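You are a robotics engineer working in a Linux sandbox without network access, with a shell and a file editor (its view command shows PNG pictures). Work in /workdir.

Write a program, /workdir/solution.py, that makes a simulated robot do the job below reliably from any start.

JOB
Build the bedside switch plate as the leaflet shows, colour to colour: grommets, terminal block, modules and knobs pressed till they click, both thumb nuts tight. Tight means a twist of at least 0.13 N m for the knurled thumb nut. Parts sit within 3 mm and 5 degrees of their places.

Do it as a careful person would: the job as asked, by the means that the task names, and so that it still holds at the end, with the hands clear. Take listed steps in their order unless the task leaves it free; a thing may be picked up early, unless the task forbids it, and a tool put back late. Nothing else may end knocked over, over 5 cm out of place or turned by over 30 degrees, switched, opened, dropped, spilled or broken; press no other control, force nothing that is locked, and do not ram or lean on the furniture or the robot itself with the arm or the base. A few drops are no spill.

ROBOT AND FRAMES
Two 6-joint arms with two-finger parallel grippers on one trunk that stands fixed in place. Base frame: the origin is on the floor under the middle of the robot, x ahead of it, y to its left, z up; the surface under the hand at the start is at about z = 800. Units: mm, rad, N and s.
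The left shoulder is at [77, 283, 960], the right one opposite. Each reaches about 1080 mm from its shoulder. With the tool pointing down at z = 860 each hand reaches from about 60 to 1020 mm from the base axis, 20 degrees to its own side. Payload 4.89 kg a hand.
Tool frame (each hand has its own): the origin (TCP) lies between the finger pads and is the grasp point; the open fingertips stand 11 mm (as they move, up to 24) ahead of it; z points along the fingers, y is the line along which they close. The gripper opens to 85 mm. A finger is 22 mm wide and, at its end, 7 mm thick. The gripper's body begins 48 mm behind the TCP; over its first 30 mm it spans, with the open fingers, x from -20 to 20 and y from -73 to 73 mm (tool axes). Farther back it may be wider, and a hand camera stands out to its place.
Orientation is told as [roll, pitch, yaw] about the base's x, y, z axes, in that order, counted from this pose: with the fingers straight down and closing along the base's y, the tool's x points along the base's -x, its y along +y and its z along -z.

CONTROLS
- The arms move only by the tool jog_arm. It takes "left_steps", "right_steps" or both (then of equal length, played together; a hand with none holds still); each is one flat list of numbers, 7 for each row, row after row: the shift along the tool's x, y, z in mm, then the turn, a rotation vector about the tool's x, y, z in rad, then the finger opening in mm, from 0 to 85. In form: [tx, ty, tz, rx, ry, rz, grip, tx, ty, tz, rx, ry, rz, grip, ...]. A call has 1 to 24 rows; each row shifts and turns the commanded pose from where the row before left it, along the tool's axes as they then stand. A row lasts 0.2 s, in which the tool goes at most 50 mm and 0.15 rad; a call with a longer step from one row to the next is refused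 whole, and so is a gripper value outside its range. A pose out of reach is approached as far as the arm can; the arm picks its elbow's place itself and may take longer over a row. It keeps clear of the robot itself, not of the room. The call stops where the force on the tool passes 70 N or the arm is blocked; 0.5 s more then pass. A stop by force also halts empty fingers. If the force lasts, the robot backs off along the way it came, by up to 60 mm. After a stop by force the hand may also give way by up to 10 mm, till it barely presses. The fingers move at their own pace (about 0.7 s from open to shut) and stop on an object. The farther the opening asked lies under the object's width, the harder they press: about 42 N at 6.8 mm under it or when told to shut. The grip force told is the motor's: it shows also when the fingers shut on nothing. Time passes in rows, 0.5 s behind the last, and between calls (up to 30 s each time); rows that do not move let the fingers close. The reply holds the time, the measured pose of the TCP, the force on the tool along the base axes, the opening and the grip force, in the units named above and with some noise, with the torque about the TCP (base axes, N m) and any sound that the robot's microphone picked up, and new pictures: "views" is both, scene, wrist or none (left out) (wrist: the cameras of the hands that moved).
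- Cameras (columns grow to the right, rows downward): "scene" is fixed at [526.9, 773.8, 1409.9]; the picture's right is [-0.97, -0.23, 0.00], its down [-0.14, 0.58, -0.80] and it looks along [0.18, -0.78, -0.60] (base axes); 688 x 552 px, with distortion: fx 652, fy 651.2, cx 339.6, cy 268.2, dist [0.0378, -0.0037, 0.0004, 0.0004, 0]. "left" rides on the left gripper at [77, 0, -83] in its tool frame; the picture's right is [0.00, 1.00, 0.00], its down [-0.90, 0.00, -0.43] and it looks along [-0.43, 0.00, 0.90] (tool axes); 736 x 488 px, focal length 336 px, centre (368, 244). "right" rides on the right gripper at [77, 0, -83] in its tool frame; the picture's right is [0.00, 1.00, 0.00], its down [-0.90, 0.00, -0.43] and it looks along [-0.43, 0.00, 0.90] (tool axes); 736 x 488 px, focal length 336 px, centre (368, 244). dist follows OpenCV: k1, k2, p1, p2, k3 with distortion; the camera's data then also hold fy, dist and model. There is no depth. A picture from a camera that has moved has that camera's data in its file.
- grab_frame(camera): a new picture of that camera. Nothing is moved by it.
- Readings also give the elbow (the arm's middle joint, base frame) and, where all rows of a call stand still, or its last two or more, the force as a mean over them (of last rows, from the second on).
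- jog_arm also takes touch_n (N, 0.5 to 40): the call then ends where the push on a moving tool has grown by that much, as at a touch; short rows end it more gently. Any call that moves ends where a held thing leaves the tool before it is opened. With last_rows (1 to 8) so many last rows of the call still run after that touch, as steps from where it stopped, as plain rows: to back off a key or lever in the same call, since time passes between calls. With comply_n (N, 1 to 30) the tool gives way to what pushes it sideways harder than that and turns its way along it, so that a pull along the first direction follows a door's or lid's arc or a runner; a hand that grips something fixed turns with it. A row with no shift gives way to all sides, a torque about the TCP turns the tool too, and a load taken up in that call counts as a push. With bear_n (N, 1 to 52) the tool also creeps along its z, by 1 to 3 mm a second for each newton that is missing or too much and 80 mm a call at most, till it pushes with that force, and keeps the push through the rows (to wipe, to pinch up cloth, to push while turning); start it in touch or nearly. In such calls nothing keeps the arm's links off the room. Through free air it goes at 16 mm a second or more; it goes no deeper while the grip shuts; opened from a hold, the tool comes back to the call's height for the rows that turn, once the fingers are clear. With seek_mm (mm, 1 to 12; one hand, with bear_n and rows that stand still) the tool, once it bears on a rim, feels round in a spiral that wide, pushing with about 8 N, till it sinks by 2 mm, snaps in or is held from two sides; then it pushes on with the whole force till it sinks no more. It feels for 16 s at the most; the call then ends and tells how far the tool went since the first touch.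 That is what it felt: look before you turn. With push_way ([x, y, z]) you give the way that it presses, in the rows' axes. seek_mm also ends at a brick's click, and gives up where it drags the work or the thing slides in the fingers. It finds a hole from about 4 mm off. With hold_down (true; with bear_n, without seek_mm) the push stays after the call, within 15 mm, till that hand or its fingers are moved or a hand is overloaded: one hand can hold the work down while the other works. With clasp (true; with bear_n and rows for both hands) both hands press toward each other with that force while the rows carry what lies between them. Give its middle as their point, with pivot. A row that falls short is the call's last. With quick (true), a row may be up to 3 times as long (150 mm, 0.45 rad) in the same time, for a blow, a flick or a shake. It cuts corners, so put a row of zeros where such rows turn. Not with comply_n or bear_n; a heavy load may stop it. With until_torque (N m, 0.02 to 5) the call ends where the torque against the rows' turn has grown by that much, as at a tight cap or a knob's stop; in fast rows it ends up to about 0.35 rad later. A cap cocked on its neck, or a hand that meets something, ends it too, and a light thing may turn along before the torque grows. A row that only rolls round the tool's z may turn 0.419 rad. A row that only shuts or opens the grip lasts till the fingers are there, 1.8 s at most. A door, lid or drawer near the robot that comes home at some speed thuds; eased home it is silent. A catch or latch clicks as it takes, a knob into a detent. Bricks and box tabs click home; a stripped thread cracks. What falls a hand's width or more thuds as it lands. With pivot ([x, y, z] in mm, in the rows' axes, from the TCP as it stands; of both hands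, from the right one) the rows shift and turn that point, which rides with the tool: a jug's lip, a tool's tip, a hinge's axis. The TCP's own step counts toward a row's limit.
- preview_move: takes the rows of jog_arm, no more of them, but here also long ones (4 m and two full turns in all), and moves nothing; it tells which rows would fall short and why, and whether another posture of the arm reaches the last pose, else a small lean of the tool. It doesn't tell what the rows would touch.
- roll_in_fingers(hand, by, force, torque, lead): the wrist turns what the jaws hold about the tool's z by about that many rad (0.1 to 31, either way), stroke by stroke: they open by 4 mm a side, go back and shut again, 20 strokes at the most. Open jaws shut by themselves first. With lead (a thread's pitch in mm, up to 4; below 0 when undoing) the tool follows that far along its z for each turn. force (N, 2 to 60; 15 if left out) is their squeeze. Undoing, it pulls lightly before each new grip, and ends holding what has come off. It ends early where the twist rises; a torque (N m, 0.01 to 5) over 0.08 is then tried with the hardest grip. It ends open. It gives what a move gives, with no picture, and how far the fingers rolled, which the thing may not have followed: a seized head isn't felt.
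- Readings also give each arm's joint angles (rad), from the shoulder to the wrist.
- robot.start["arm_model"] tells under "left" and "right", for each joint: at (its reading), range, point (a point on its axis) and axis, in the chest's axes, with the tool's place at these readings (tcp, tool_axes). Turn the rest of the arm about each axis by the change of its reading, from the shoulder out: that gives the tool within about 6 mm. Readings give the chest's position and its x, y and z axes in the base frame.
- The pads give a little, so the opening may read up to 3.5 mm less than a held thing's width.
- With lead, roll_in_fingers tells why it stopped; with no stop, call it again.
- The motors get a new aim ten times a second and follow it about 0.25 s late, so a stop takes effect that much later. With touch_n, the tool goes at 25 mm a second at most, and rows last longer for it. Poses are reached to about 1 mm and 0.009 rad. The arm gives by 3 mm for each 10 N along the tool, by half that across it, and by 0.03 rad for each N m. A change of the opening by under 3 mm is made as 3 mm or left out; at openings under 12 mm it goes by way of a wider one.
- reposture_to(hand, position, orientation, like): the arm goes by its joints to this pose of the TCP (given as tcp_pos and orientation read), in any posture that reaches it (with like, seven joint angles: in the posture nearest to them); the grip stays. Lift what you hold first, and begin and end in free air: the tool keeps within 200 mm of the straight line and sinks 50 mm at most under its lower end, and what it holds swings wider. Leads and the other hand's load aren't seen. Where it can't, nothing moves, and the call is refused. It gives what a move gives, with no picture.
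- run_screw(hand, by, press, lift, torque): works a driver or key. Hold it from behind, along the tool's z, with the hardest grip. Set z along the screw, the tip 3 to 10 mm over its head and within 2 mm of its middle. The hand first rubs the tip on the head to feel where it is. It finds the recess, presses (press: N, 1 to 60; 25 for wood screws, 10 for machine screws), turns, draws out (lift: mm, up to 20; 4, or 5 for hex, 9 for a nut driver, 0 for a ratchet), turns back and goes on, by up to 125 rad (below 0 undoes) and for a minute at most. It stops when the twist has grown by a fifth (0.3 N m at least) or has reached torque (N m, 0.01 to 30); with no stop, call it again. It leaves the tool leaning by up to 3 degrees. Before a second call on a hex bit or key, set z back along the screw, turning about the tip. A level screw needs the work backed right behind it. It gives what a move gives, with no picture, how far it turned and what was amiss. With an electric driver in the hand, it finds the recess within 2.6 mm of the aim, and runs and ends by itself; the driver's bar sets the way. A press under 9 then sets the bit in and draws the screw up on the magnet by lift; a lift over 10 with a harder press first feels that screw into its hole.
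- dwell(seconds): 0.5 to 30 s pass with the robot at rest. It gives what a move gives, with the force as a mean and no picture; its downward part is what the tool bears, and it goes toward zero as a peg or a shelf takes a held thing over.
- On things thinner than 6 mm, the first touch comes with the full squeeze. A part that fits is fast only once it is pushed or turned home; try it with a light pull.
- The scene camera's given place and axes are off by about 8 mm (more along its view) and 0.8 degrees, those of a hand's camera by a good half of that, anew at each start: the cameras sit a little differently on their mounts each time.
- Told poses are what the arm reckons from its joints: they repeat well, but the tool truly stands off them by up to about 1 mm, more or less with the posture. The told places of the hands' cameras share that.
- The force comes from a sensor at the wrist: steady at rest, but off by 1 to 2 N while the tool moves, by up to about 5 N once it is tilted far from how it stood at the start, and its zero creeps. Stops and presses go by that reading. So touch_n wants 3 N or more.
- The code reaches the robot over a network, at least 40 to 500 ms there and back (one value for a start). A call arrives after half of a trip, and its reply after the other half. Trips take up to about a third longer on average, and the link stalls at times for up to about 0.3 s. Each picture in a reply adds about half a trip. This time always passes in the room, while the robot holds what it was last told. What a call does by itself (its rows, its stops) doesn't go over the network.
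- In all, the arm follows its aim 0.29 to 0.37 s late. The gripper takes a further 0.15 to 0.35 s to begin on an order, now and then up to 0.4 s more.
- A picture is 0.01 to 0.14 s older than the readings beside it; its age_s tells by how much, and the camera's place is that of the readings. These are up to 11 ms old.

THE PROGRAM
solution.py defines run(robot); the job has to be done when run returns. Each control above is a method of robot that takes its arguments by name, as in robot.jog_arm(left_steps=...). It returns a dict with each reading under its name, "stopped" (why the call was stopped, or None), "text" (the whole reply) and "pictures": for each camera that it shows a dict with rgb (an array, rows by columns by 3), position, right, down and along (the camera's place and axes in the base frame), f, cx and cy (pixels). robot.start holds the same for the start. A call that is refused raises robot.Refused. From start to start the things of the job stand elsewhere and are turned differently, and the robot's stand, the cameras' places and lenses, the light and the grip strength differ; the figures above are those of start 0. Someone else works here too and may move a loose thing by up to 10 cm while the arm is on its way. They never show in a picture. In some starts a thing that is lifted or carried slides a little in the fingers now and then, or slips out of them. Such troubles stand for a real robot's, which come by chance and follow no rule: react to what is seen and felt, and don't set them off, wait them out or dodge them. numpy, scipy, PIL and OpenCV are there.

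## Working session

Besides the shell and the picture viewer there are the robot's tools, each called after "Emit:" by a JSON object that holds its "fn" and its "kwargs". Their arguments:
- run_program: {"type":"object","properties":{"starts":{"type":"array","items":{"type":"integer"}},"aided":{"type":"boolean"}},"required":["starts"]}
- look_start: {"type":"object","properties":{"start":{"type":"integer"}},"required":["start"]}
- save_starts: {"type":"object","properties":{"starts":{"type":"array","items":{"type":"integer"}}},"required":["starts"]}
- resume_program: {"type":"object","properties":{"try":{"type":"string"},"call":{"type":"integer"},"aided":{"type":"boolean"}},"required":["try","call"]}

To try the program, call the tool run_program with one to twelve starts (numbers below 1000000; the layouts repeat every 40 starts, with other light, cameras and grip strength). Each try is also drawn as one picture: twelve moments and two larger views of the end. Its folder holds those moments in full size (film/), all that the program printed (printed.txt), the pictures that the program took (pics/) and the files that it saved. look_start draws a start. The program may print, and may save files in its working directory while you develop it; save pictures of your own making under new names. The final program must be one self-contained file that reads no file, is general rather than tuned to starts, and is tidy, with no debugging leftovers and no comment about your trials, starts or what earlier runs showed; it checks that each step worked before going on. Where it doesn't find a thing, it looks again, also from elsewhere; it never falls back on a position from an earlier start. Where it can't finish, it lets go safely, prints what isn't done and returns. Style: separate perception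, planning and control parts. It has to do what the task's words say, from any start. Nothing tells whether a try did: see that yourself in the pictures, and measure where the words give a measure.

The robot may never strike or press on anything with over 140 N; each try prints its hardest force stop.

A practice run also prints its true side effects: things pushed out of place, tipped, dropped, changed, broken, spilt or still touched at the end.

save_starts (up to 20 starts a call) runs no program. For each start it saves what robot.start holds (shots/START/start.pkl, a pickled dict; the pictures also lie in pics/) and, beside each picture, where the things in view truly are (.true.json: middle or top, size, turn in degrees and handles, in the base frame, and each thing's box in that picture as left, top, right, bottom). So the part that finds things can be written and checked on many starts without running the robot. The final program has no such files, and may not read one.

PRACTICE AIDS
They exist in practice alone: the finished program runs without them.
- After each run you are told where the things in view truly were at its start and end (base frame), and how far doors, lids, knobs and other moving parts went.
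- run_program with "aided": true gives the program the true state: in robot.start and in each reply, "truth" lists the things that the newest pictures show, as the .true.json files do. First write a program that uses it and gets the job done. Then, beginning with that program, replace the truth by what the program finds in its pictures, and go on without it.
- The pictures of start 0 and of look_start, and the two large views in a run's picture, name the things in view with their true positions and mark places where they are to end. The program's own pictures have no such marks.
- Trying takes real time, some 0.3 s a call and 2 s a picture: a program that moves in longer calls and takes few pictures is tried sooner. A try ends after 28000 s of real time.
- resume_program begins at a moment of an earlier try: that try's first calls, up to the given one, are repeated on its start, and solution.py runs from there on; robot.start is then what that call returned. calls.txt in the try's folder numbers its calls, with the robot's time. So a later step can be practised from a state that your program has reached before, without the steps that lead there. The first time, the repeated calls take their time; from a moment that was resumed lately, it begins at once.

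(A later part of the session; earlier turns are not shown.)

```bash
cd /workdir && ls && wc -l src/*.py && cat dev/build.sh && cat dev/footer.py
```

```text
cases
dev
out.txt
pics
runs
shots
solution.py
src
start0
tab.py
tab.txt
tab2.py
  206 src/10_geom.py
  164 src/20_kit.py
  209 src/30_perception.py
  348 src/35_scene.py
  421 src/40_planning.py
  114 src/50_control.py
  412 src/60_job.py
 1874 total
cd /workdir; if [ "$1" = clean ]; then cat src/*.py > solution.py; else cat src/*.py dev/footer.py > solution.py; fi; python3 -c "import solution" && wc -l solution.py

# ---- dev footer
import os, pickle, time as _time, traceback, sys
np.set_printoptions(suppress=True, linewidth=200, precision=1)
cv2.setNumThreads(1)
NAMES={'grommet':'grommet','terminal block':'terminal','grid frame':'grid frame','faceplate':'faceplate','thumb nut':'thumb nut','rocker switch':'rocker','red dimmer':'red dimmer module','blue dimmer':'blue dimmer module','charger':'charger','red knob':'red dimmer knob','blue knob':'blue dimmer knob'}
class D: out=None; depth=0; rob=None; truth={}; job=None; troubles=[]
def say(*a):
    D.out.write('%6.1f #%-4d'%(D.rob.time,D.rob._n-1)+'  '*D.depth+' '.join(map(str,a))+'\n'); D.out.flush()
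def versus(si):
    l=[t for ts in D.truth.values() for t in ts if NAMES[si.kind.name] in t['name']]
    tilt=math.degrees(angle_between(si.pose.z,UP))
    s='%-14s %s sc %.2f e %.2f f %.2f tilt %3.0f'%(si.kind.name,si.middle.round(),si.score,si.edges,si.fill,tilt)
    if not l: return s
    t=min(l,key=lambda t:norm(vec(*t['centre'])-si.middle)); d=si.middle-t['centre']
    bad=norm(d)>3.5 or abs(tilt-t['tilt'])>8
    return s+' (%3.0f) d %s %s'%(t['tilt'],d.round(1),'BAD' if bad else '')
def brief(x):
    if isinstance(x,Sighting): return versus(x) if x.pose.p[2]>500 else 'in box %s e %.2f f %.2f'%(brief(x.pose),x.edges,x.fill)
    if isinstance(x,Kind): return x.name
    if isinstance(x,Carry):
        t=x.sighting.pose@x.grip; s='Carry(%s %s lean %.0f w %.0f/%.0f'%(x.arm,x.kind.name,math.degrees(angle_between(t.z,-UP)),x.width,x.opening)
        if x.goal is not None: s+=' -> %s lean %.0f %s'%(x.goal.p.round(),math.degrees(angle_between((x.goal@x.grip).z,-UP)),'final' if x.final else '')
        return s+' grip %s)'%x.grip.p.round(1)
    if isinstance(x,Pose): return 'P%s r%s'%(x.p.round(1),np.degrees(turn_vector(x.R)).round(1))
    if isinstance(x,(list,tuple)): return '[%d views]'%len(x) if x and isinstance(x[0],View) else '('+', '.join(map(brief,x))+')'
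    if isinstance(x,(float,np.floating)): return '%.2f'%x
    if isinstance(x,(Shape,Solids,Mount,View)) or (isinstance(x,np.ndarray) and x.size>9): return '.'
    return str(x)
class Logged:
    def __init__(s,robot):
        s._r=robot; s.start=robot.start; s.Refused=robot.Refused; s._n=0; os.makedirs('log',exist_ok=True); s._save('start',{},robot.start); s.time=robot.start.get('time',0)
    def _save(s,name,k,r):
        q=dict(r); q['pictures']={c:{**p,'rgb':cv2.imencode('.png',np.asarray(p['rgb'],np.uint8),[cv2.IMWRITE_PNG_COMPRESSION,1])[1]} for c,p in (r.get('pictures') or {}).items()}
        pickle.dump((name,k,q),open('log/%04d.pkl'%s._n,'wb')); s._n+=1
        if r.get('pictures') and r.get('truth'):
            new={}
            for t in r['truth']:
                if 'tilt' in t: new.setdefault(t['name'],[]).append(t)
            for n,ts in new.items():
                if len(ts)==1 and ('grommet' in n or 'nut' in n): ts=ts+[t for t in D.truth.get(n,[]) if norm(vec(*t['centre'])-ts[0]['centre'])>3][:3]
                D.truth[n]=ts
    def __getattr__(s,name):
        f=getattr(s._r,name)
        def g(**k):
            try: r=f(**k)
            except s.Refused as e: say('REFUSED',name,e); raise
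            s._save(name,k,r); s.time=r.get('time',s.time)
            if name!='grab_frame':
                h=k.get('hand') or ('left' if 'left_steps' in k else 'right')
                o={a:(round(b,2) if isinstance(b,float) else b) for a,b in k.items() if 'steps' not in a and a not in('push_way','hand')}
                F=vec(*r[h+'_wrist_force'])
                say('.',h[0].upper(),len(k.get(h+'_steps',[]))//7 or name,o or '',r[h+'_tcp_pos'],'w',r[h+'_gripper_width'],'F %s'%F if norm(F)>2.5 else '',('HEARD %s'%r['heard']) if r.get('heard') else '',('| '+str(r['stopped'])[:150]) if r['stopped'] else '')
            return r
        return g
def traced(owner,name,after=None,enter=True):
    f=owner[name] if isinstance(owner,dict) else getattr(owner,name)
    def g(*a,**k):
        args=a if isinstance(owner,dict) else a[1:]
        if enter: say(name.upper(),*map(brief,args),*('%s=%s'%(x,brief(y)) for x,y in k.items()))
        D.depth+=1; t0=_time.process_time()
        try: r=f(*a,**k)
        except Trouble as e:
            D.depth-=1
            if not getattr(e,'said',0): e.said=1; say('TROUBLE in',name,':',e); D.troubles.append('%d:%s'%(len(D.job.scene.fitted) if D.job.scene else -1,e))
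            raise
        except BaseException: D.depth-=1; raise
        D.depth-=1
        if r is not None or not enter: say(name,'=>',brief(r),'' if enter else '(%.1fs)'%(_time.process_time()-t0))
        if after: after(r,*a,**k)
        return r
    if isinstance(owner,dict): owner[name]=g
    else: setattr(owner,name,g)
def after_update(r,scene,views,doubted=None):
    seen=D.__dict__.get('seen',set())
    for si in scene.loose:
        if id(si) not in seen and ('BAD' in versus(si) or len(views)>4 or (doubted and doubted.kind is si.kind)): say('   ',versus(si))
    D.seen={id(si) for si in scene.loose}; D.keep=list(scene.loose)
    if scene.missing(): say('    missing',[k.name for k in scene.missing()])
def snapshot(r,job,*a):
    kinds=[k for k,_ in LEAFLET]
    sc=job.scene
    pickle.dump(dict(box=(sc.box.R,sc.box.p),board=(sc.board.R,sc.board.p),fitted=len(sc.fitted),loose=[(kinds.index(s.kind),s.pose.R,s.pose.p) for s in sc.loose],
        mounts={n:(a.mount.error.R,a.mount.error.p,a.mount.cast) for n,a in job.arms.items()}),open('log/state%04d.pk'%(D.rob._n-1),'wb'))
def boxtruth(): return [(t['centre'],t['tilt']) for ts in D.truth.values() for t in ts if 'back box' in t['name']]
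def after_line(r,job,carry,*a): say('   grip',brief(carry.grip.inverse()),'box',brief(job.scene.box),boxtruth())
def after_fit(r,job,kind,seat):
    say('STEP',kind.name,r); snapshot(r,job)
def after_cal(r,job): say('   mount',brief(job.arm.mount.error),job.arm.mount.cast.round(3).tolist(),'box',brief(job.scene.box),[t['centre'] for ts in D.truth.values() for t in ts if 'back box' in t['name']])
for _n in 'prepare find_box sweep inspect locate pick_up let_go put_down set_aside slide enter insert see_seated press_from_above tighten secure recover'.split():
    if hasattr(Job,_n): traced(Job,_n)
traced(Job,'fit_part',after_fit); traced(Job,'line_up',after_line); traced(Job,'calibrate_camera',after_cal)
traced(Scene,'update',lambda r,*a,**k:(after_update(r,*a,**k),snapshot(r,D.job)),enter=False); traced(Planner,'plan',enter=False)
for _n in ('spot_box','calibrate','track'): traced(globals(),_n,enter=False)
def run(robot):
    D.out=open('out.txt','w'); D.rob=Logged(robot); D.job=Job(D.rob)
    if os.path.exists('/workdir/dev/hook.py'): exec(open('/workdir/dev/hook.py').read(),globals())
    try: D.job.run()
    except Exception: say(traceback.format_exc()); print(traceback.format_exc()[-600:])
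    say('END'); print('t %.0f calls %d'%(D.rob.time,D.rob._n),'; '.join(D.troubles)[:700])
```

```bash
cd /workdir && cat src/10_geom.py src/20_kit.py
```

```text
"""Builds the bedside switch plate with a two-armed robot.

Parts of this file: geometry, the kit, perception, planning, control and the job.
Units are mm, rad and N; poses are in the robot's base frame unless said otherwise.
"""
import functools
import itertools
import math

import cv2
import numpy as np
from scipy import fft, ndimage
from scipy.spatial.transform import Rotation


# ======================================================================================
# Geometry
# ======================================================================================

def vec(*values):
    return np.array(values, float)


EX, EY, UP = np.eye(3)
SIDES = (1, -1)
TOOL_DOWN = np.diag([-1.0, 1.0, -1.0])


def norm(v):
    return float(np.linalg.norm(v))


def unit(v):
    return v / (np.linalg.norm(v, axis=-1, keepdims=True) + 1e-12)


def turn(rotation_vector):
    return Rotation.from_rotvec(rotation_vector).as_matrix()


def turn_vector(matrix):
    return Rotation.from_matrix(matrix).as_rotvec()


def angle_between(a, b):
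    return math.acos(min(1.0, max(-1.0, float(a @ b))))


def turn_onto(a, b):
    """The least turn that takes the unit vector a to b."""
    return turn(unit(np.cross(a, b)) * angle_between(a, b))


def axes_from(z, x):
    """Right-handed axes with the given z and with x as near as can be to the given x."""
    z = unit(z)
    x = unit(x - z * (x @ z))
    return np.column_stack([x, np.cross(z, x), z])


class Pose:
    """A rigid placement: R holds the axes as columns, p is the origin."""

    def __init__(self, R=None, p=(0, 0, 0)):
        self.R = np.eye(3) if R is None else R
        self.p = np.array(p, float)

    def __matmul__(self, other):
        return Pose(self.R @ other.R, self.R @ other.p + self.p)

    def inverse(self):
        return Pose(self.R.T, -self.R.T @ self.p)

    def place(self, points):
        return np.asarray(points, float) @ self.R.T + self.p

    def local(self, points):
        return (np.asarray(points, float) - self.p) @ self.R

    def shifted(self, shift):
        return Pose(self.R, self.p + shift)

    def turned(self, rotation_vector, about):
        R = turn(rotation_vector)
        return Pose(R @ self.R, R @ (self.p - about) + about)

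    def toward(self, other, share):
        return Pose(turn(turn_vector(other.R @ self.R.T) * share) @ self.R, self.p + (other.p - self.p) * share)

    def angle_to(self, other):
        return math.acos(min(1.0, max(-1.0, (np.sum(self.R * other.R) - 1) / 2)))

    @property
    def z(self):
        return self.R[:, 2]


class Solids:
    """Boxes and cylinders, stacked so that many points are tested against them at once."""

    def __init__(self, axes=(), middles=(), halves=(), rounds=()):
        self.axes = np.reshape(axes, (-1, 3, 3))
        self.middles = np.reshape(middles, (-1, 3))
        self.halves = np.reshape(halves, (-1, 3))
        self.rounds = np.array(rounds, bool)

    def __add__(self, other):
        return Solids(*map(np.concatenate, zip(self._arrays(), other._arrays())))

    def _arrays(self):
        return self.axes, self.middles, self.halves, self.rounds

    def _local(self, points):
        return (points[None] - self.middles[:, None]) @ self.axes

    def at(self, pose):
        return Solids(pose.R @ self.axes, pose.place(self.middles), self.halves, self.rounds)

    def grown(self, margin):
        return Solids(self.axes, self.middles, self.halves + margin, self.rounds)

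    def _chosen(self, keep):
        return Solids(*(array[keep] for array in self._arrays()))

    def near(self, point, radius):
        return self._chosen(self._distances(point[None])[:, 0] < radius)

    def over(self, height):
        """Those that reach higher than this."""
        return self._chosen(self.middles[:, 2] + (np.abs(self.axes[:, 2]) * self.halves).sum(1) > height)

    def _distances(self, points):
        local = self._local(points)
        over = np.abs(local) - self.halves[:, None]
        radial = np.hypot(local[self.rounds, :, 0], local[self.rounds, :, 1])
        over[self.rounds, :, 0] = radial - self.halves[self.rounds, :1]
        over[self.rounds, :, 1] = -np.inf
        return np.linalg.norm(np.maximum(over, 0), axis=2) + np.minimum(over.max(2), 0)

    def distance(self, points):
        """Each point's distance from the nearest solid; below zero inside one."""
        return self._distances(points).min(0, initial=np.inf)

    def top(self, points):
        """The height of the highest of these upright solids over or under each point."""
        tops = np.zeros(points.shape[:-1])
        for axes, middle, half in zip(self.axes, self.middles, self.halves):
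            covers = (np.abs((points - middle) @ axes[:, :2]) < half[:2]).all(-1)
            tops = np.maximum(tops, covers * (middle[2] + half[2]))
        return tops

    def corners(self):
        """For each solid, points whose hull it is."""
        box = vec(*itertools.product(SIDES, repeat=3))
        prism = vec(*((math.cos(a), math.sin(a), z) for a in np.arange(16) * math.pi / 8 for z in SIDES))
        return [middle + ((prism if is_round else box) * half) @ axes.T
                for axes, middle, half, is_round in zip(*self._arrays())]

    def hide(self, points, eye):
        """Which points have a solid between them and the eye."""
        start = self._local(points)
        ray = unit(self._local(eye[None]) - start) + 1e-9
        low, high = (-self.halves[:, None] - start) / ray, (self.halves[:, None] - start) / ray
        enter, leave = np.minimum(low, high).max(2), np.maximum(low, high).min(2)
        flat_start, flat_ray = start[self.rounds, :, :2], ray[self.rounds, :, :2]
        a, b = (flat_ray ** 2).sum(2), (flat_start * flat_ray).sum(2)
        c = (flat_start ** 2).sum(2) - self.halves[self.rounds, :1] ** 2
        root = np.sqrt(np.maximum(b * b - a * c, 0))
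        enter[self.rounds] = np.maximum(enter[self.rounds], (-b - root) / a)
        leave[self.rounds] = np.minimum(leave[self.rounds], (-b + root) / a)
        length = np.linalg.norm(eye - points, axis=1)
        return (np.minimum(leave, length) - np.maximum(enter, 0) > 0.3).any(0)


def span(x, y, z):
    """The box that spans these three ranges."""
    ranges = np.array([x, y, z], float)
    return Solids(np.eye(3), ranges.mean(1), np.abs(np.diff(ranges)) / 2, [False])


def slab(size_x, size_y, z, x=0, y=0):
    return span((x - size_x / 2, x + size_x / 2), (y - size_y / 2, y + size_y / 2), z)


def drum(diameter, z, x=0, y=0):
    box = slab(diameter, diameter, z, x, y)
    return Solids(box.axes, box.middles, box.halves, [True])


def joined(solids):
    return sum(solids, Solids())


def rectangle(size_x, size_y, z, x=0, y=0):
    """The sides of a level rectangle, as pairs of end points."""
    corners = vec(x, y, z) + vec((1, 1, 0), (-1, 1, 0), (-1, -1, 0), (1, -1, 0)) * (size_x / 2, size_y / 2, 0)
    return list(zip(corners, np.roll(corners, 1, 0)))


def circle(diameter, z, x=0, y=0):
    """A level circle, as short tangents given by their end points."""
    count = max(10, round(1.5 * diameter))
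    angles = np.arange(count) * 2 * math.pi / count
    outward = np.column_stack([np.cos(angles), np.sin(angles), 0 * angles])
    points, along = vec(x, y, z) + outward * diameter / 2, np.cross(UP, outward) * 0.1
    return list(zip(points - along, points + along))


# ======================================================================================
# The kit
# ======================================================================================

class Shape:
    """What a thing looks like: solids with sharp edges, smooth ones, and lines drawn on them."""

    def __init__(self, solids, lines=(), smooth=Solids(), spacing=2.0):
        self.sharp, self.solids, self.spacing = solids, solids + smooth, spacing
        self.low = (self.solids.middles - self.solids.halves).min(0)
        self.high = (self.solids.middles + self.solids.halves).max(0)
        self.middle = (self.low + self.high) / 2
        self.radius = norm(self.high - self.middle)
        lines = list(lines)
        for (x, y, z), (a, b, c), is_round in zip(solids.middles, solids.halves, solids.rounds):
            if is_round:
                lines += circle(2 * a, z - c, x, y) + circle(2 * a, z + c, x, y)
            else:
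                bottom, top = rectangle(2 * a, 2 * b, z - c, x, y), rectangle(2 * a, 2 * b, z + c, x, y)
                lines += bottom + top + [(below[0], above[0]) for below, above in zip(bottom, top)]
        self.points, self.tangents = self._sampled(lines)

    def _sampled(self, lines):
        points, tangents = [np.zeros((0, 3))], [np.zeros((0, 3))]
        for a, b in lines:
            count = max(1, int(norm(b - a) / self.spacing))
            points.append(a + np.outer((np.arange(count) + 0.5) / count, b - a))
            tangents.append(np.tile(unit(b - a), (count, 1)))
        return np.vstack(points), np.vstack(tangents)

    def edges(self, eye):
        """Points and tangents of the edges that the shape does not itself hide from this eye."""
        flanks = []
        for middle, half in zip(self.sharp.middles[self.sharp.rounds], self.sharp.halves[self.sharp.rounds]):
            toward = (eye - middle) * (1, 1, 0)
            if norm(toward) > 1.5 * half[0]:
                for sign in (-1, 1):
                    flank = middle + turn(UP * sign * math.acos(half[0] / norm(toward))) @ unit(toward) * half[0]
                    flanks.append((flank - UP * half[2], flank + UP * half[2]))
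        points, tangents = self._sampled(flanks)
        points, tangents = np.vstack([self.points, points]), np.vstack([self.tangents, tangents])
        shown = ~self.solids.hide(points, eye)
        return points[shown], tangents[shown]


class Kind:
    """A kind of part. Its frame has its origin under its middle and lies as the box's when fitted."""

    def __init__(self, name, colour, shape, waist, sunk, entry, rest=0, clicks=False,
                 host=None, body=None, marks=(), hole=None, keyed=False):
        self.name, self.colour, self.shape = name, colour, shape
        self.waist = waist                      # the solid that the fingers take
        self.sunk = sunk                        # the height that the fingers leave free to fit it
        self.entry = entry                      # how far over its seat it meets what takes it
        self.rest = rest                        # how far over its seat it rests till it is made fast
        self.clicks = clicks
        self.host = host                        # the loosely fitted part that sets where it goes
        self.body = body or shape.solids        # the solids that have its colour
        self.marks = marks                      # (point, colour) on its top face
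        self.hole = hole                        # the height of the end opposite a blind hole
        self.keyed = keyed                      # whether a half turn about z matters
        self.round = bool(waist.rounds[0])
        self.long = shape.radius > 60
        self.corners = np.vstack(shape.solids.corners())

    def alike(self, a, b):
        """The angle between two sets of axes, for all that can be seen of the part."""
        if self.round:
            return angle_between(a[:, 2], b[:, 2])
        turns = [np.eye(3)] if self.keyed else [np.eye(3), np.diag([-1, -1, 1])]
        return math.acos(min(1, max(max(np.trace(a.T @ b @ half) - 1 for half in turns) / 2, -1)))

    def faces(self):
        """The part's own directions that point up when it rests on level ground."""
        return [UP, EX, -UP] if self.round else [UP, EX, EY, -UP]

    def nearest_face(self, up):
        faces = [UP, -UP, unit(up * (1, 1, 0) + 1e-6 * EX)] if self.round else [*np.eye(3), *-np.eye(3)]
        return max(faces, key=lambda face: face @ up)


# Heights in the back box's frame, whose origin is the middle of its floor; x points to the stripe.
TABLE, BOARD, BASE, RIM, PLATE_TOP, STUD_TOP = -33.0, -21.0, -3.0, 25.0, 49.0, 58.0
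STUD_Y = 68
BOX_HEIGHT = 800 - TABLE
SLOTS = {"white": 42, "red": 14, "blue": -14, "black": -42}

STRIPE = slab(16, 200, (BASE, BASE), x=44.1)
STUDS = joined(drum(4.7, (RIM, STUD_TOP), y=STUD_Y * side) for side in SIDES)
STEEL = slab(56, 160, (BASE, RIM))
CLEATS = joined(span((x * a, x * b), (y * c, y * d), (BOARD, BOARD + 9))
                for x in SIDES for y in SIDES for a, b, c, d in ((56, 67, 76, 117), (26, 56, 106, 117)))
BACK_BOX = Shape(
    joined([slab(110, 210, (BOARD, BASE)), slab(51, 155, (BASE, 0)), STUDS]
           + [span((25 * side, 28 * side), (-80, 80), (BASE, RIM)) for side in SIDES]
           + [span((-28, 28), (77 * side, 80 * side), (BASE, RIM)) for side in SIDES]
           + [span((-9, 9), (61 * side, 77 * side), (RIM - 3, RIM)) for side in SIDES]
           + [drum(20, (0, 3.5), y=40 * side) for side in SIDES]),
    lines=rectangle(16, 200, BASE, x=44.1) + circle(16, 3.5, y=40) + circle(16, 3.5, y=-40), spacing=4.0)
WORK_BOARD = Shape(slab(280, 720, (TABLE, BOARD), x=10), spacing=10.0)
TABLE_TOP = slab(3000, 3000, (TABLE - 50, TABLE))


def windows(size_x, size_y, z):
    holes = circle(6.3, z, y=STUD_Y) + circle(6.3, z, y=-STUD_Y)
    return holes + [side for y in SLOTS.values() for side in rectangle(size_x, size_y, z, y=y)]


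def module_kind(name, colour, top=Solids(), lines=()):
    flange = slab(34, 23.7, (15, 27))
    body = slab(26, 20, (0, 15)) + flange + slab(23, 19.5, (27, 31.7))
    return Kind(name, colour, Shape(body + top, lines), flange, sunk=17.5, entry=15, rest=4, clicks=True,
                host=FRAME, body=body)


def knob_kind(colour):
    side = drum(22, (0, 14.6))
    shape = Shape(side, circle(7, 0), drum(19, (14.6, 16)))
    return Kind(colour + " knob", colour, shape, side, sunk=3.5, entry=11, rest=6.5, clicks=True, host=PLATE, hole=16)


GROMMET = Kind(
    "grommet", "black",
    Shape(drum(18.9, (4.8, 14.3)), circle(16.7, 16) + circle(5.5, 16) + circle(11, 0) + circle(5.5, 0),
          drum(11, (0, 2.4)) + drum(14, (2.4, 4.8)) + drum(16.7, (14.3, 16))),
    drum(19, (4.8, 14.3)), sunk=7.5, entry=5, rest=1, clicks=True)
BLOCK = Kind(
    "terminal block", "green",
    Shape(slab(14, 30, (0, 14.8)), [line for y in (-9, 0, 9) for line in circle(5, 14.8, y=y)]),
    slab(14, 30, (0, 15)), sunk=5.5, entry=7, rest=2, clicks=True,
    marks=[((0, y, 15), "brass") for y in (-9, 0, 9)])
FRAME = Kind(
    "grid frame", "white",
    Shape(slab(45.8, 150, (0, 8)),
          windows(27, 21.1, 8) + windows(27, 21.1, 0)
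          + [line for y in SLOTS.values() for side in SIDES for line in rectangle(5, 22, 8, 20 * side, y)[1::2]],
          spacing=3.0),
    slab(46, 150, (0, 8)), sunk=2, entry=33, keyed=True,
    body=joined([slab(46, 22, (0, 8), y=64 * side) for side in SIDES] + [slab(46, 7, (4, 8), y=y) for y in (-28, 0, 28)]
                + [slab(4, 106, (4, 8), x=15.5 * side) for side in SIDES]),
    marks=[((20 * side, SLOTS[colour] + y, 8), colour) for colour in ("red", "blue") for side in SIDES for y in (-5, 5)])
PLATE = Kind(
    "faceplate", "brass",
    Shape(slab(56, 160, (0, 23.6)), windows(24.5, 21, 23.6) + rectangle(50, 154, 0), spacing=3.0),
    slab(56, 160, (0, 23)), sunk=7, entry=21)
NUT = Kind(
    "thumb nut", "brass",
    Shape(drum(18.9, (0, 11.4)), circle(5.5, 0), drum(13, (11.4, 12.9)) + drum(6, (12.9, 14))),
    drum(19, (0, 11.4)), sunk=3.5, entry=9, rest=5, hole=14)
SHAFT = drum(6, (31.7, 44))
PORTS = [line for side in SIDES for line in rectangle(5.4, 12.6, 31.7, x=4.7 * side)]
MODULES = [module_kind("rocker switch", "white"), module_kind("red dimmer", "red", SHAFT),
           module_kind("blue dimmer", "blue", SHAFT), module_kind("charger", "black", lines=PORTS)]
KNOBS = [knob_kind("red"), knob_kind("blue")]

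# The leaflet's steps, in order: what goes where in the box's frame.
LEAFLET = ([(GROMMET, vec(0, 40 * side, 0)) for side in SIDES]
           + [(BLOCK, vec(0, 0, 0)), (FRAME, vec(0, 0, RIM))]
           + [(kind, vec(0, SLOTS[kind.colour], 18)) for kind in MODULES]
           + [(PLATE, vec(0, 0, RIM))]
           + [(NUT, vec(0, STUD_Y * side, PLATE_TOP)) for side in SIDES]
           + [(kind, vec(0, SLOTS[kind.colour], 51)) for kind in KNOBS])
```

```bash
cd /workdir && cat src/30_perception.py
```

```text
# ======================================================================================
# Perception
# ======================================================================================

CAMERA = Pose(axes_from(vec(-0.43, 0, 0.903), EY), (76.8, 0, -83))     # in the tool frame


def tip_length(opening):
    """How far the fingertips stand ahead of the TCP; the fingers swing on links."""
    return math.sqrt(57.1 ** 2 - (opening / 2 - 4.9) ** 2) - 33.0


def gripper_solids(opening):
    tip, inner = tip_length(opening), opening / 2
    fingers = [span((-half, half), (side * inner, side * (inner + thick)), (tip - back, tip - front))
               for side in (-1, 1)
               for half, thick, back, front in ((11, 7.5, 38, 0), (12, 18, 45, 22), (19.5, 33, 95, 38))]
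    return joined(fingers) + slab(76, 90, (-150, -62))


def ramp(values, zero, one):
    return np.clip((values - zero) / (one - zero), 0, 1)


def fill_hull(image, pixels, value):
    corners = np.round((np.clip(pixels, -5000, 5000) - 0.5) * 8).astype(np.int32)
    cv2.fillConvexPoly(image, cv2.convexHull(corners), value, shift=3)


class Mount:
    """How a hand camera truly sits, seen from where it is told to be, and its colour cast."""

    def __init__(self):
        self.error = Pose()
        self.cast = np.zeros(2)


class View:
    """One picture from a hand camera."""

    def __init__(self, picture, mount, opening):
        self.told = Pose(axes_from(vec(*picture["along"]), vec(*picture["right"])), picture["position"])
        self.mount, self.tool = mount, self.told @ CAMERA.inverse()
        self.focal, self.centre = picture["f"], vec(picture["cx"], picture["cy"])
        self.rgb = np.array(picture["rgb"], np.uint8)
        self.size = vec(*self.rgb.shape[1::-1])
        self.colours = None
        self.gripper = gripper_solids(opening).grown(1.5).at(self.tool)
        tone = cv2.GaussianBlur(16 * np.sqrt(self.rgb.astype(np.float32) + 4), (0, 0), 0.7)
        dx, dy = (cv2.Scharr(tone, -1, *order, scale=1 / 32) for order in ((1, 0), (0, 1)))
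        self.slopes = np.dstack([(dx * dx).mean(2), (dx * dy).mean(2), (dy * dy).mean(2)])
        self.grain = max(0.6, 4 * float(np.median(self.slopes[::4, ::4, 0] + self.slopes[::4, ::4, 2])))

    @property
    def camera(self):
        return self.told @ self.mount.error

    def project(self, points):
        local = self.camera.local(points)
        return local[..., :2] / np.maximum(local[..., 2:], 1) * self.focal + self.centre

    def rays(self, pixels):
        flat = (np.asarray(pixels, float) - self.centre) / self.focal
        return unit(np.concatenate([flat, np.ones_like(flat[..., :1])], -1) @ self.camera.R.T)

    def shows(self, points, others):
        pixels = self.project(points)
        inside = ((pixels > 3) & (pixels < self.size - 4)).all(1)
        return inside & ~(others + self.gripper).hide(points, self.camera.p)

    def read(self, image, pixels):
        """The image's values at a two-dimensional array of pixel places."""
        if not pixels.size:
            return np.zeros(pixels.shape[:2] + image.shape[2:])
        places = (pixels - 0.5).astype(np.float32)
        return cv2.remap(image, places, None, cv2.INTER_LINEAR, borderMode=cv2.BORDER_REPLICATE)

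    def paint(self, image, solids, value):
        for corners in solids.corners():
            if (self.camera.local(corners)[:, 2] > 1).any():
                fill_hull(image, self.project(corners), value)
        return image

    def shades(self):
        """Per pixel, on a log scale: brightness, red against green, and blue against green."""
        level = np.log(cv2.GaussianBlur(self.rgb.astype(np.float32), (0, 0), 1.0) + 6)
        return np.dstack([level.mean(2), level[..., ::2] - level[..., 1:2] - np.float32(self.mount.cast)])

    def sort_colours(self, covered):
        """Notes for each colour of the kit how much each pixel has it; covered hides the ground."""
        shades = self.shades()
        light, red, blue = cv2.split(shades)
        warmth = red - blue
        bare = self.paint((np.hypot(red, blue) < 0.33).astype(np.uint8), covered + self.gripper, 0)[::6, ::6]
        nearest = tuple(ndimage.distance_transform_edt(bare == 0, return_distances=False, return_indices=True))
        width = int(np.clip(130 / 6 * self.focal / max(self.camera.p[2] - 800, 1), 15, 61)) | 1

        def over_ground(image, scale, offset):
            coarse = cv2.convertScaleAbs(cv2.blur(image, (5, 5))[::6, ::6][nearest] + offset, alpha=scale)
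            ground = cv2.medianBlur(coarse, width).astype(np.float32) / scale - offset
            return image - cv2.resize(ground, image.shape[::-1])

        lighter, warmer = over_ground(light, 45, 0), over_ground(cv2.blur(warmth, (3, 3)), 200, 0.5)
        tests = {
            "red": [ramp(red, 0.5, 0.75)],
            "blue": [ramp(blue - red, 0.25, 0.5)],
            "green": [ramp(-red, 0.05, 0.2), ramp(-blue, 0.2, 0.4)],
            "brass": [ramp(-blue, 0.3, 0.5), ramp(red, -0.1, 0.05), ramp(red, 0.6, 0.45)],
            "black": [ramp(-lighter, 0.42, 0.7), ramp(np.hypot(red, blue), 0.4, 0.25)],
            "white": [ramp(warmth, 0.02, 0.06), ramp(warmth, 0.26, 0.2), ramp(lighter, -0.65, -0.45),
                      ramp(np.abs(red + blue), 0.25, 0.15),
                      ramp(np.abs(warmer) / 0.045 + np.maximum(lighter, 0) / 0.25, 0.6, 1.4)],
        }
        self.colours = {name: (255 * np.min(ramps, 0)).astype(np.uint8) for name, ramps in tests.items()}

    def edge_power(self, pixels, normals):
        """The squared slope across the edges with these normals, and how edge-like it is (0 to 1)."""
        slopes = self.read(self.slopes, pixels)
        x, y = normals[:, :1], normals[:, 1:]
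        across = np.maximum(slopes[..., 0] * x * x + 2 * slopes[..., 1] * x * y + slopes[..., 2] * y * y, 0)
        along = np.maximum(slopes[..., 0] + slopes[..., 2] - across, 0)
        return across, across / (across + 4 * along + self.grain)


class Trace:
    """A shape's edges in one view, each with the picture's edges that lie near it."""

    def __init__(self, view, shape, pose, others):
        self.view = view
        points, tangents = shape.edges(pose.local(view.camera.p))
        points, tangents = pose.place(points), tangents @ pose.R.T
        shown = view.shows(points, others)
        self.points = points[shown]
        self.pixels = view.project(self.points)
        along = unit(view.project(self.points + 0.1 * tangents[shown]) - self.pixels)
        self.normals = np.column_stack([-along[:, 1], along[:, 0]])

    def peaks(self, reach, shift=0):
        """Offsets along the normals and strengths of the picture's edges within reach."""
        steps = np.arange(-math.ceil(reach) - 1, math.ceil(reach) + 2)
        places = (self.pixels + shift)[:, None] + self.normals[:, None] * steps[:, None]
        power, strength = self.view.edge_power(places, self.normals)
        level = np.log(power + 1e-3)
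        before, here, after = level[:, :-2], level[:, 1:-1], level[:, 2:]
        is_peak = (here > before) & (here >= after)
        fraction = np.where(is_peak, (after - before) / (4 * here - 2 * before - 2 * after + 1e-6), 0)
        return steps[1:-1] + fraction + (self.normals * shift).sum(1)[:, None], strength[:, 1:-1] * is_peak

    def best_shift(self, reach):
        """The shift in the picture, within reach, that lays the most edges on edges."""
        steps = np.arange(-reach, reach + 0.1, 1.0)
        shifts = np.stack(np.meshgrid(steps, steps), -1).reshape(-1, 2)
        strength = self.view.edge_power(self.pixels[:, None] + shifts, self.normals)[1]
        return shifts[strength.sum(0).argmax()]

    def sensitivity(self, about):
        """Pixels along each normal for a shift and a turn of the shape, and of the camera."""
        camera = self.view.camera
        local = camera.local(self.points)
        inward = -(self.normals * local[:, :2]).sum(1) / local[:, 2]
        seen = np.column_stack([self.normals, inward]) * self.view.focal / local[:, 2:]
        world = seen @ camera.R.T
        return np.hstack([world, np.cross(self.points - about, world), -seen, -np.cross(local, seen)])

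    def support(self):
        offsets, strengths = self.peaks(2)
        return (strengths * np.exp(-0.5 * (offsets / 0.9) ** 2)).max(1)


def belief(shift, tilt, axes=np.eye(3)):
    """The weight of a guess at a pose, from its spreads in mm and rad along and about the axes."""
    both = np.kron(np.eye(2), axes)
    return both @ np.diag(1 / np.hstack([np.ones(3) * shift, np.ones(3) * tilt]) ** 2) @ both.T


def fit(shape, guess, weight, views, others, reaches=(5, 3, 2), search=0, mount=None, start=None):
    """Moves a shape from a guess till its edges lie on those in the views.

    With search, each view is first matched by a shift of up to so many pixels.
    With mount, that camera's error is solved for as well.
    """
    pose, anchor = start or guess, guess.place(shape.middle)
    size = 12 if mount else 6
    prior = np.zeros((12, 12))
    prior[:6, :6], prior[6:, 6:] = weight, belief(5, 0.01)
    prior = prior[:size, :size]
    for reach in reaches:
        about = pose.place(shape.middle)
        traces = [trace for trace in (Trace(view, shape, pose, others) for view in views) if len(trace.points) > 5]
        if not traces:
            break
        shifts = [trace.best_shift(search) if search else np.zeros(2) for trace in traces]
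        offsets, strengths = map(np.vstack, zip(*(trace.peaks(reach, shift) for trace, shift in zip(traces, shifts))))
        rows = np.vstack([trace.sensitivity(about) for trace in traces])[:, :size]
        expected = np.hstack([trace.normals @ shift for trace, shift in zip(traces, shifts)])
        strayed = np.hstack([about - anchor, turn_vector(pose.R @ guess.R.T)]
                            + ([mount.error.p, turn_vector(mount.error.R)] if mount else []))
        for spread in np.geomspace(0.6 * reach, max(0.25 * reach, 0.6), 5):
            pull = strengths * np.exp(-0.5 * ((offsets - expected[:, None]) / spread) ** 2)
            share = pull / (pull.sum(1, keepdims=True) + 0.15)
            step = np.linalg.solve(rows.T @ (rows * share.sum(1)[:, None]) + prior,
                                   rows.T @ (share * offsets).sum(1) - prior @ strayed)
            expected = rows @ step
        pose, search = pose.turned(step[3:6], about).shifted(step[:3]), 0
        if mount:
            mount.error = mount.error @ Pose(turn(step[9:]), step[6:9])
    return pose
```

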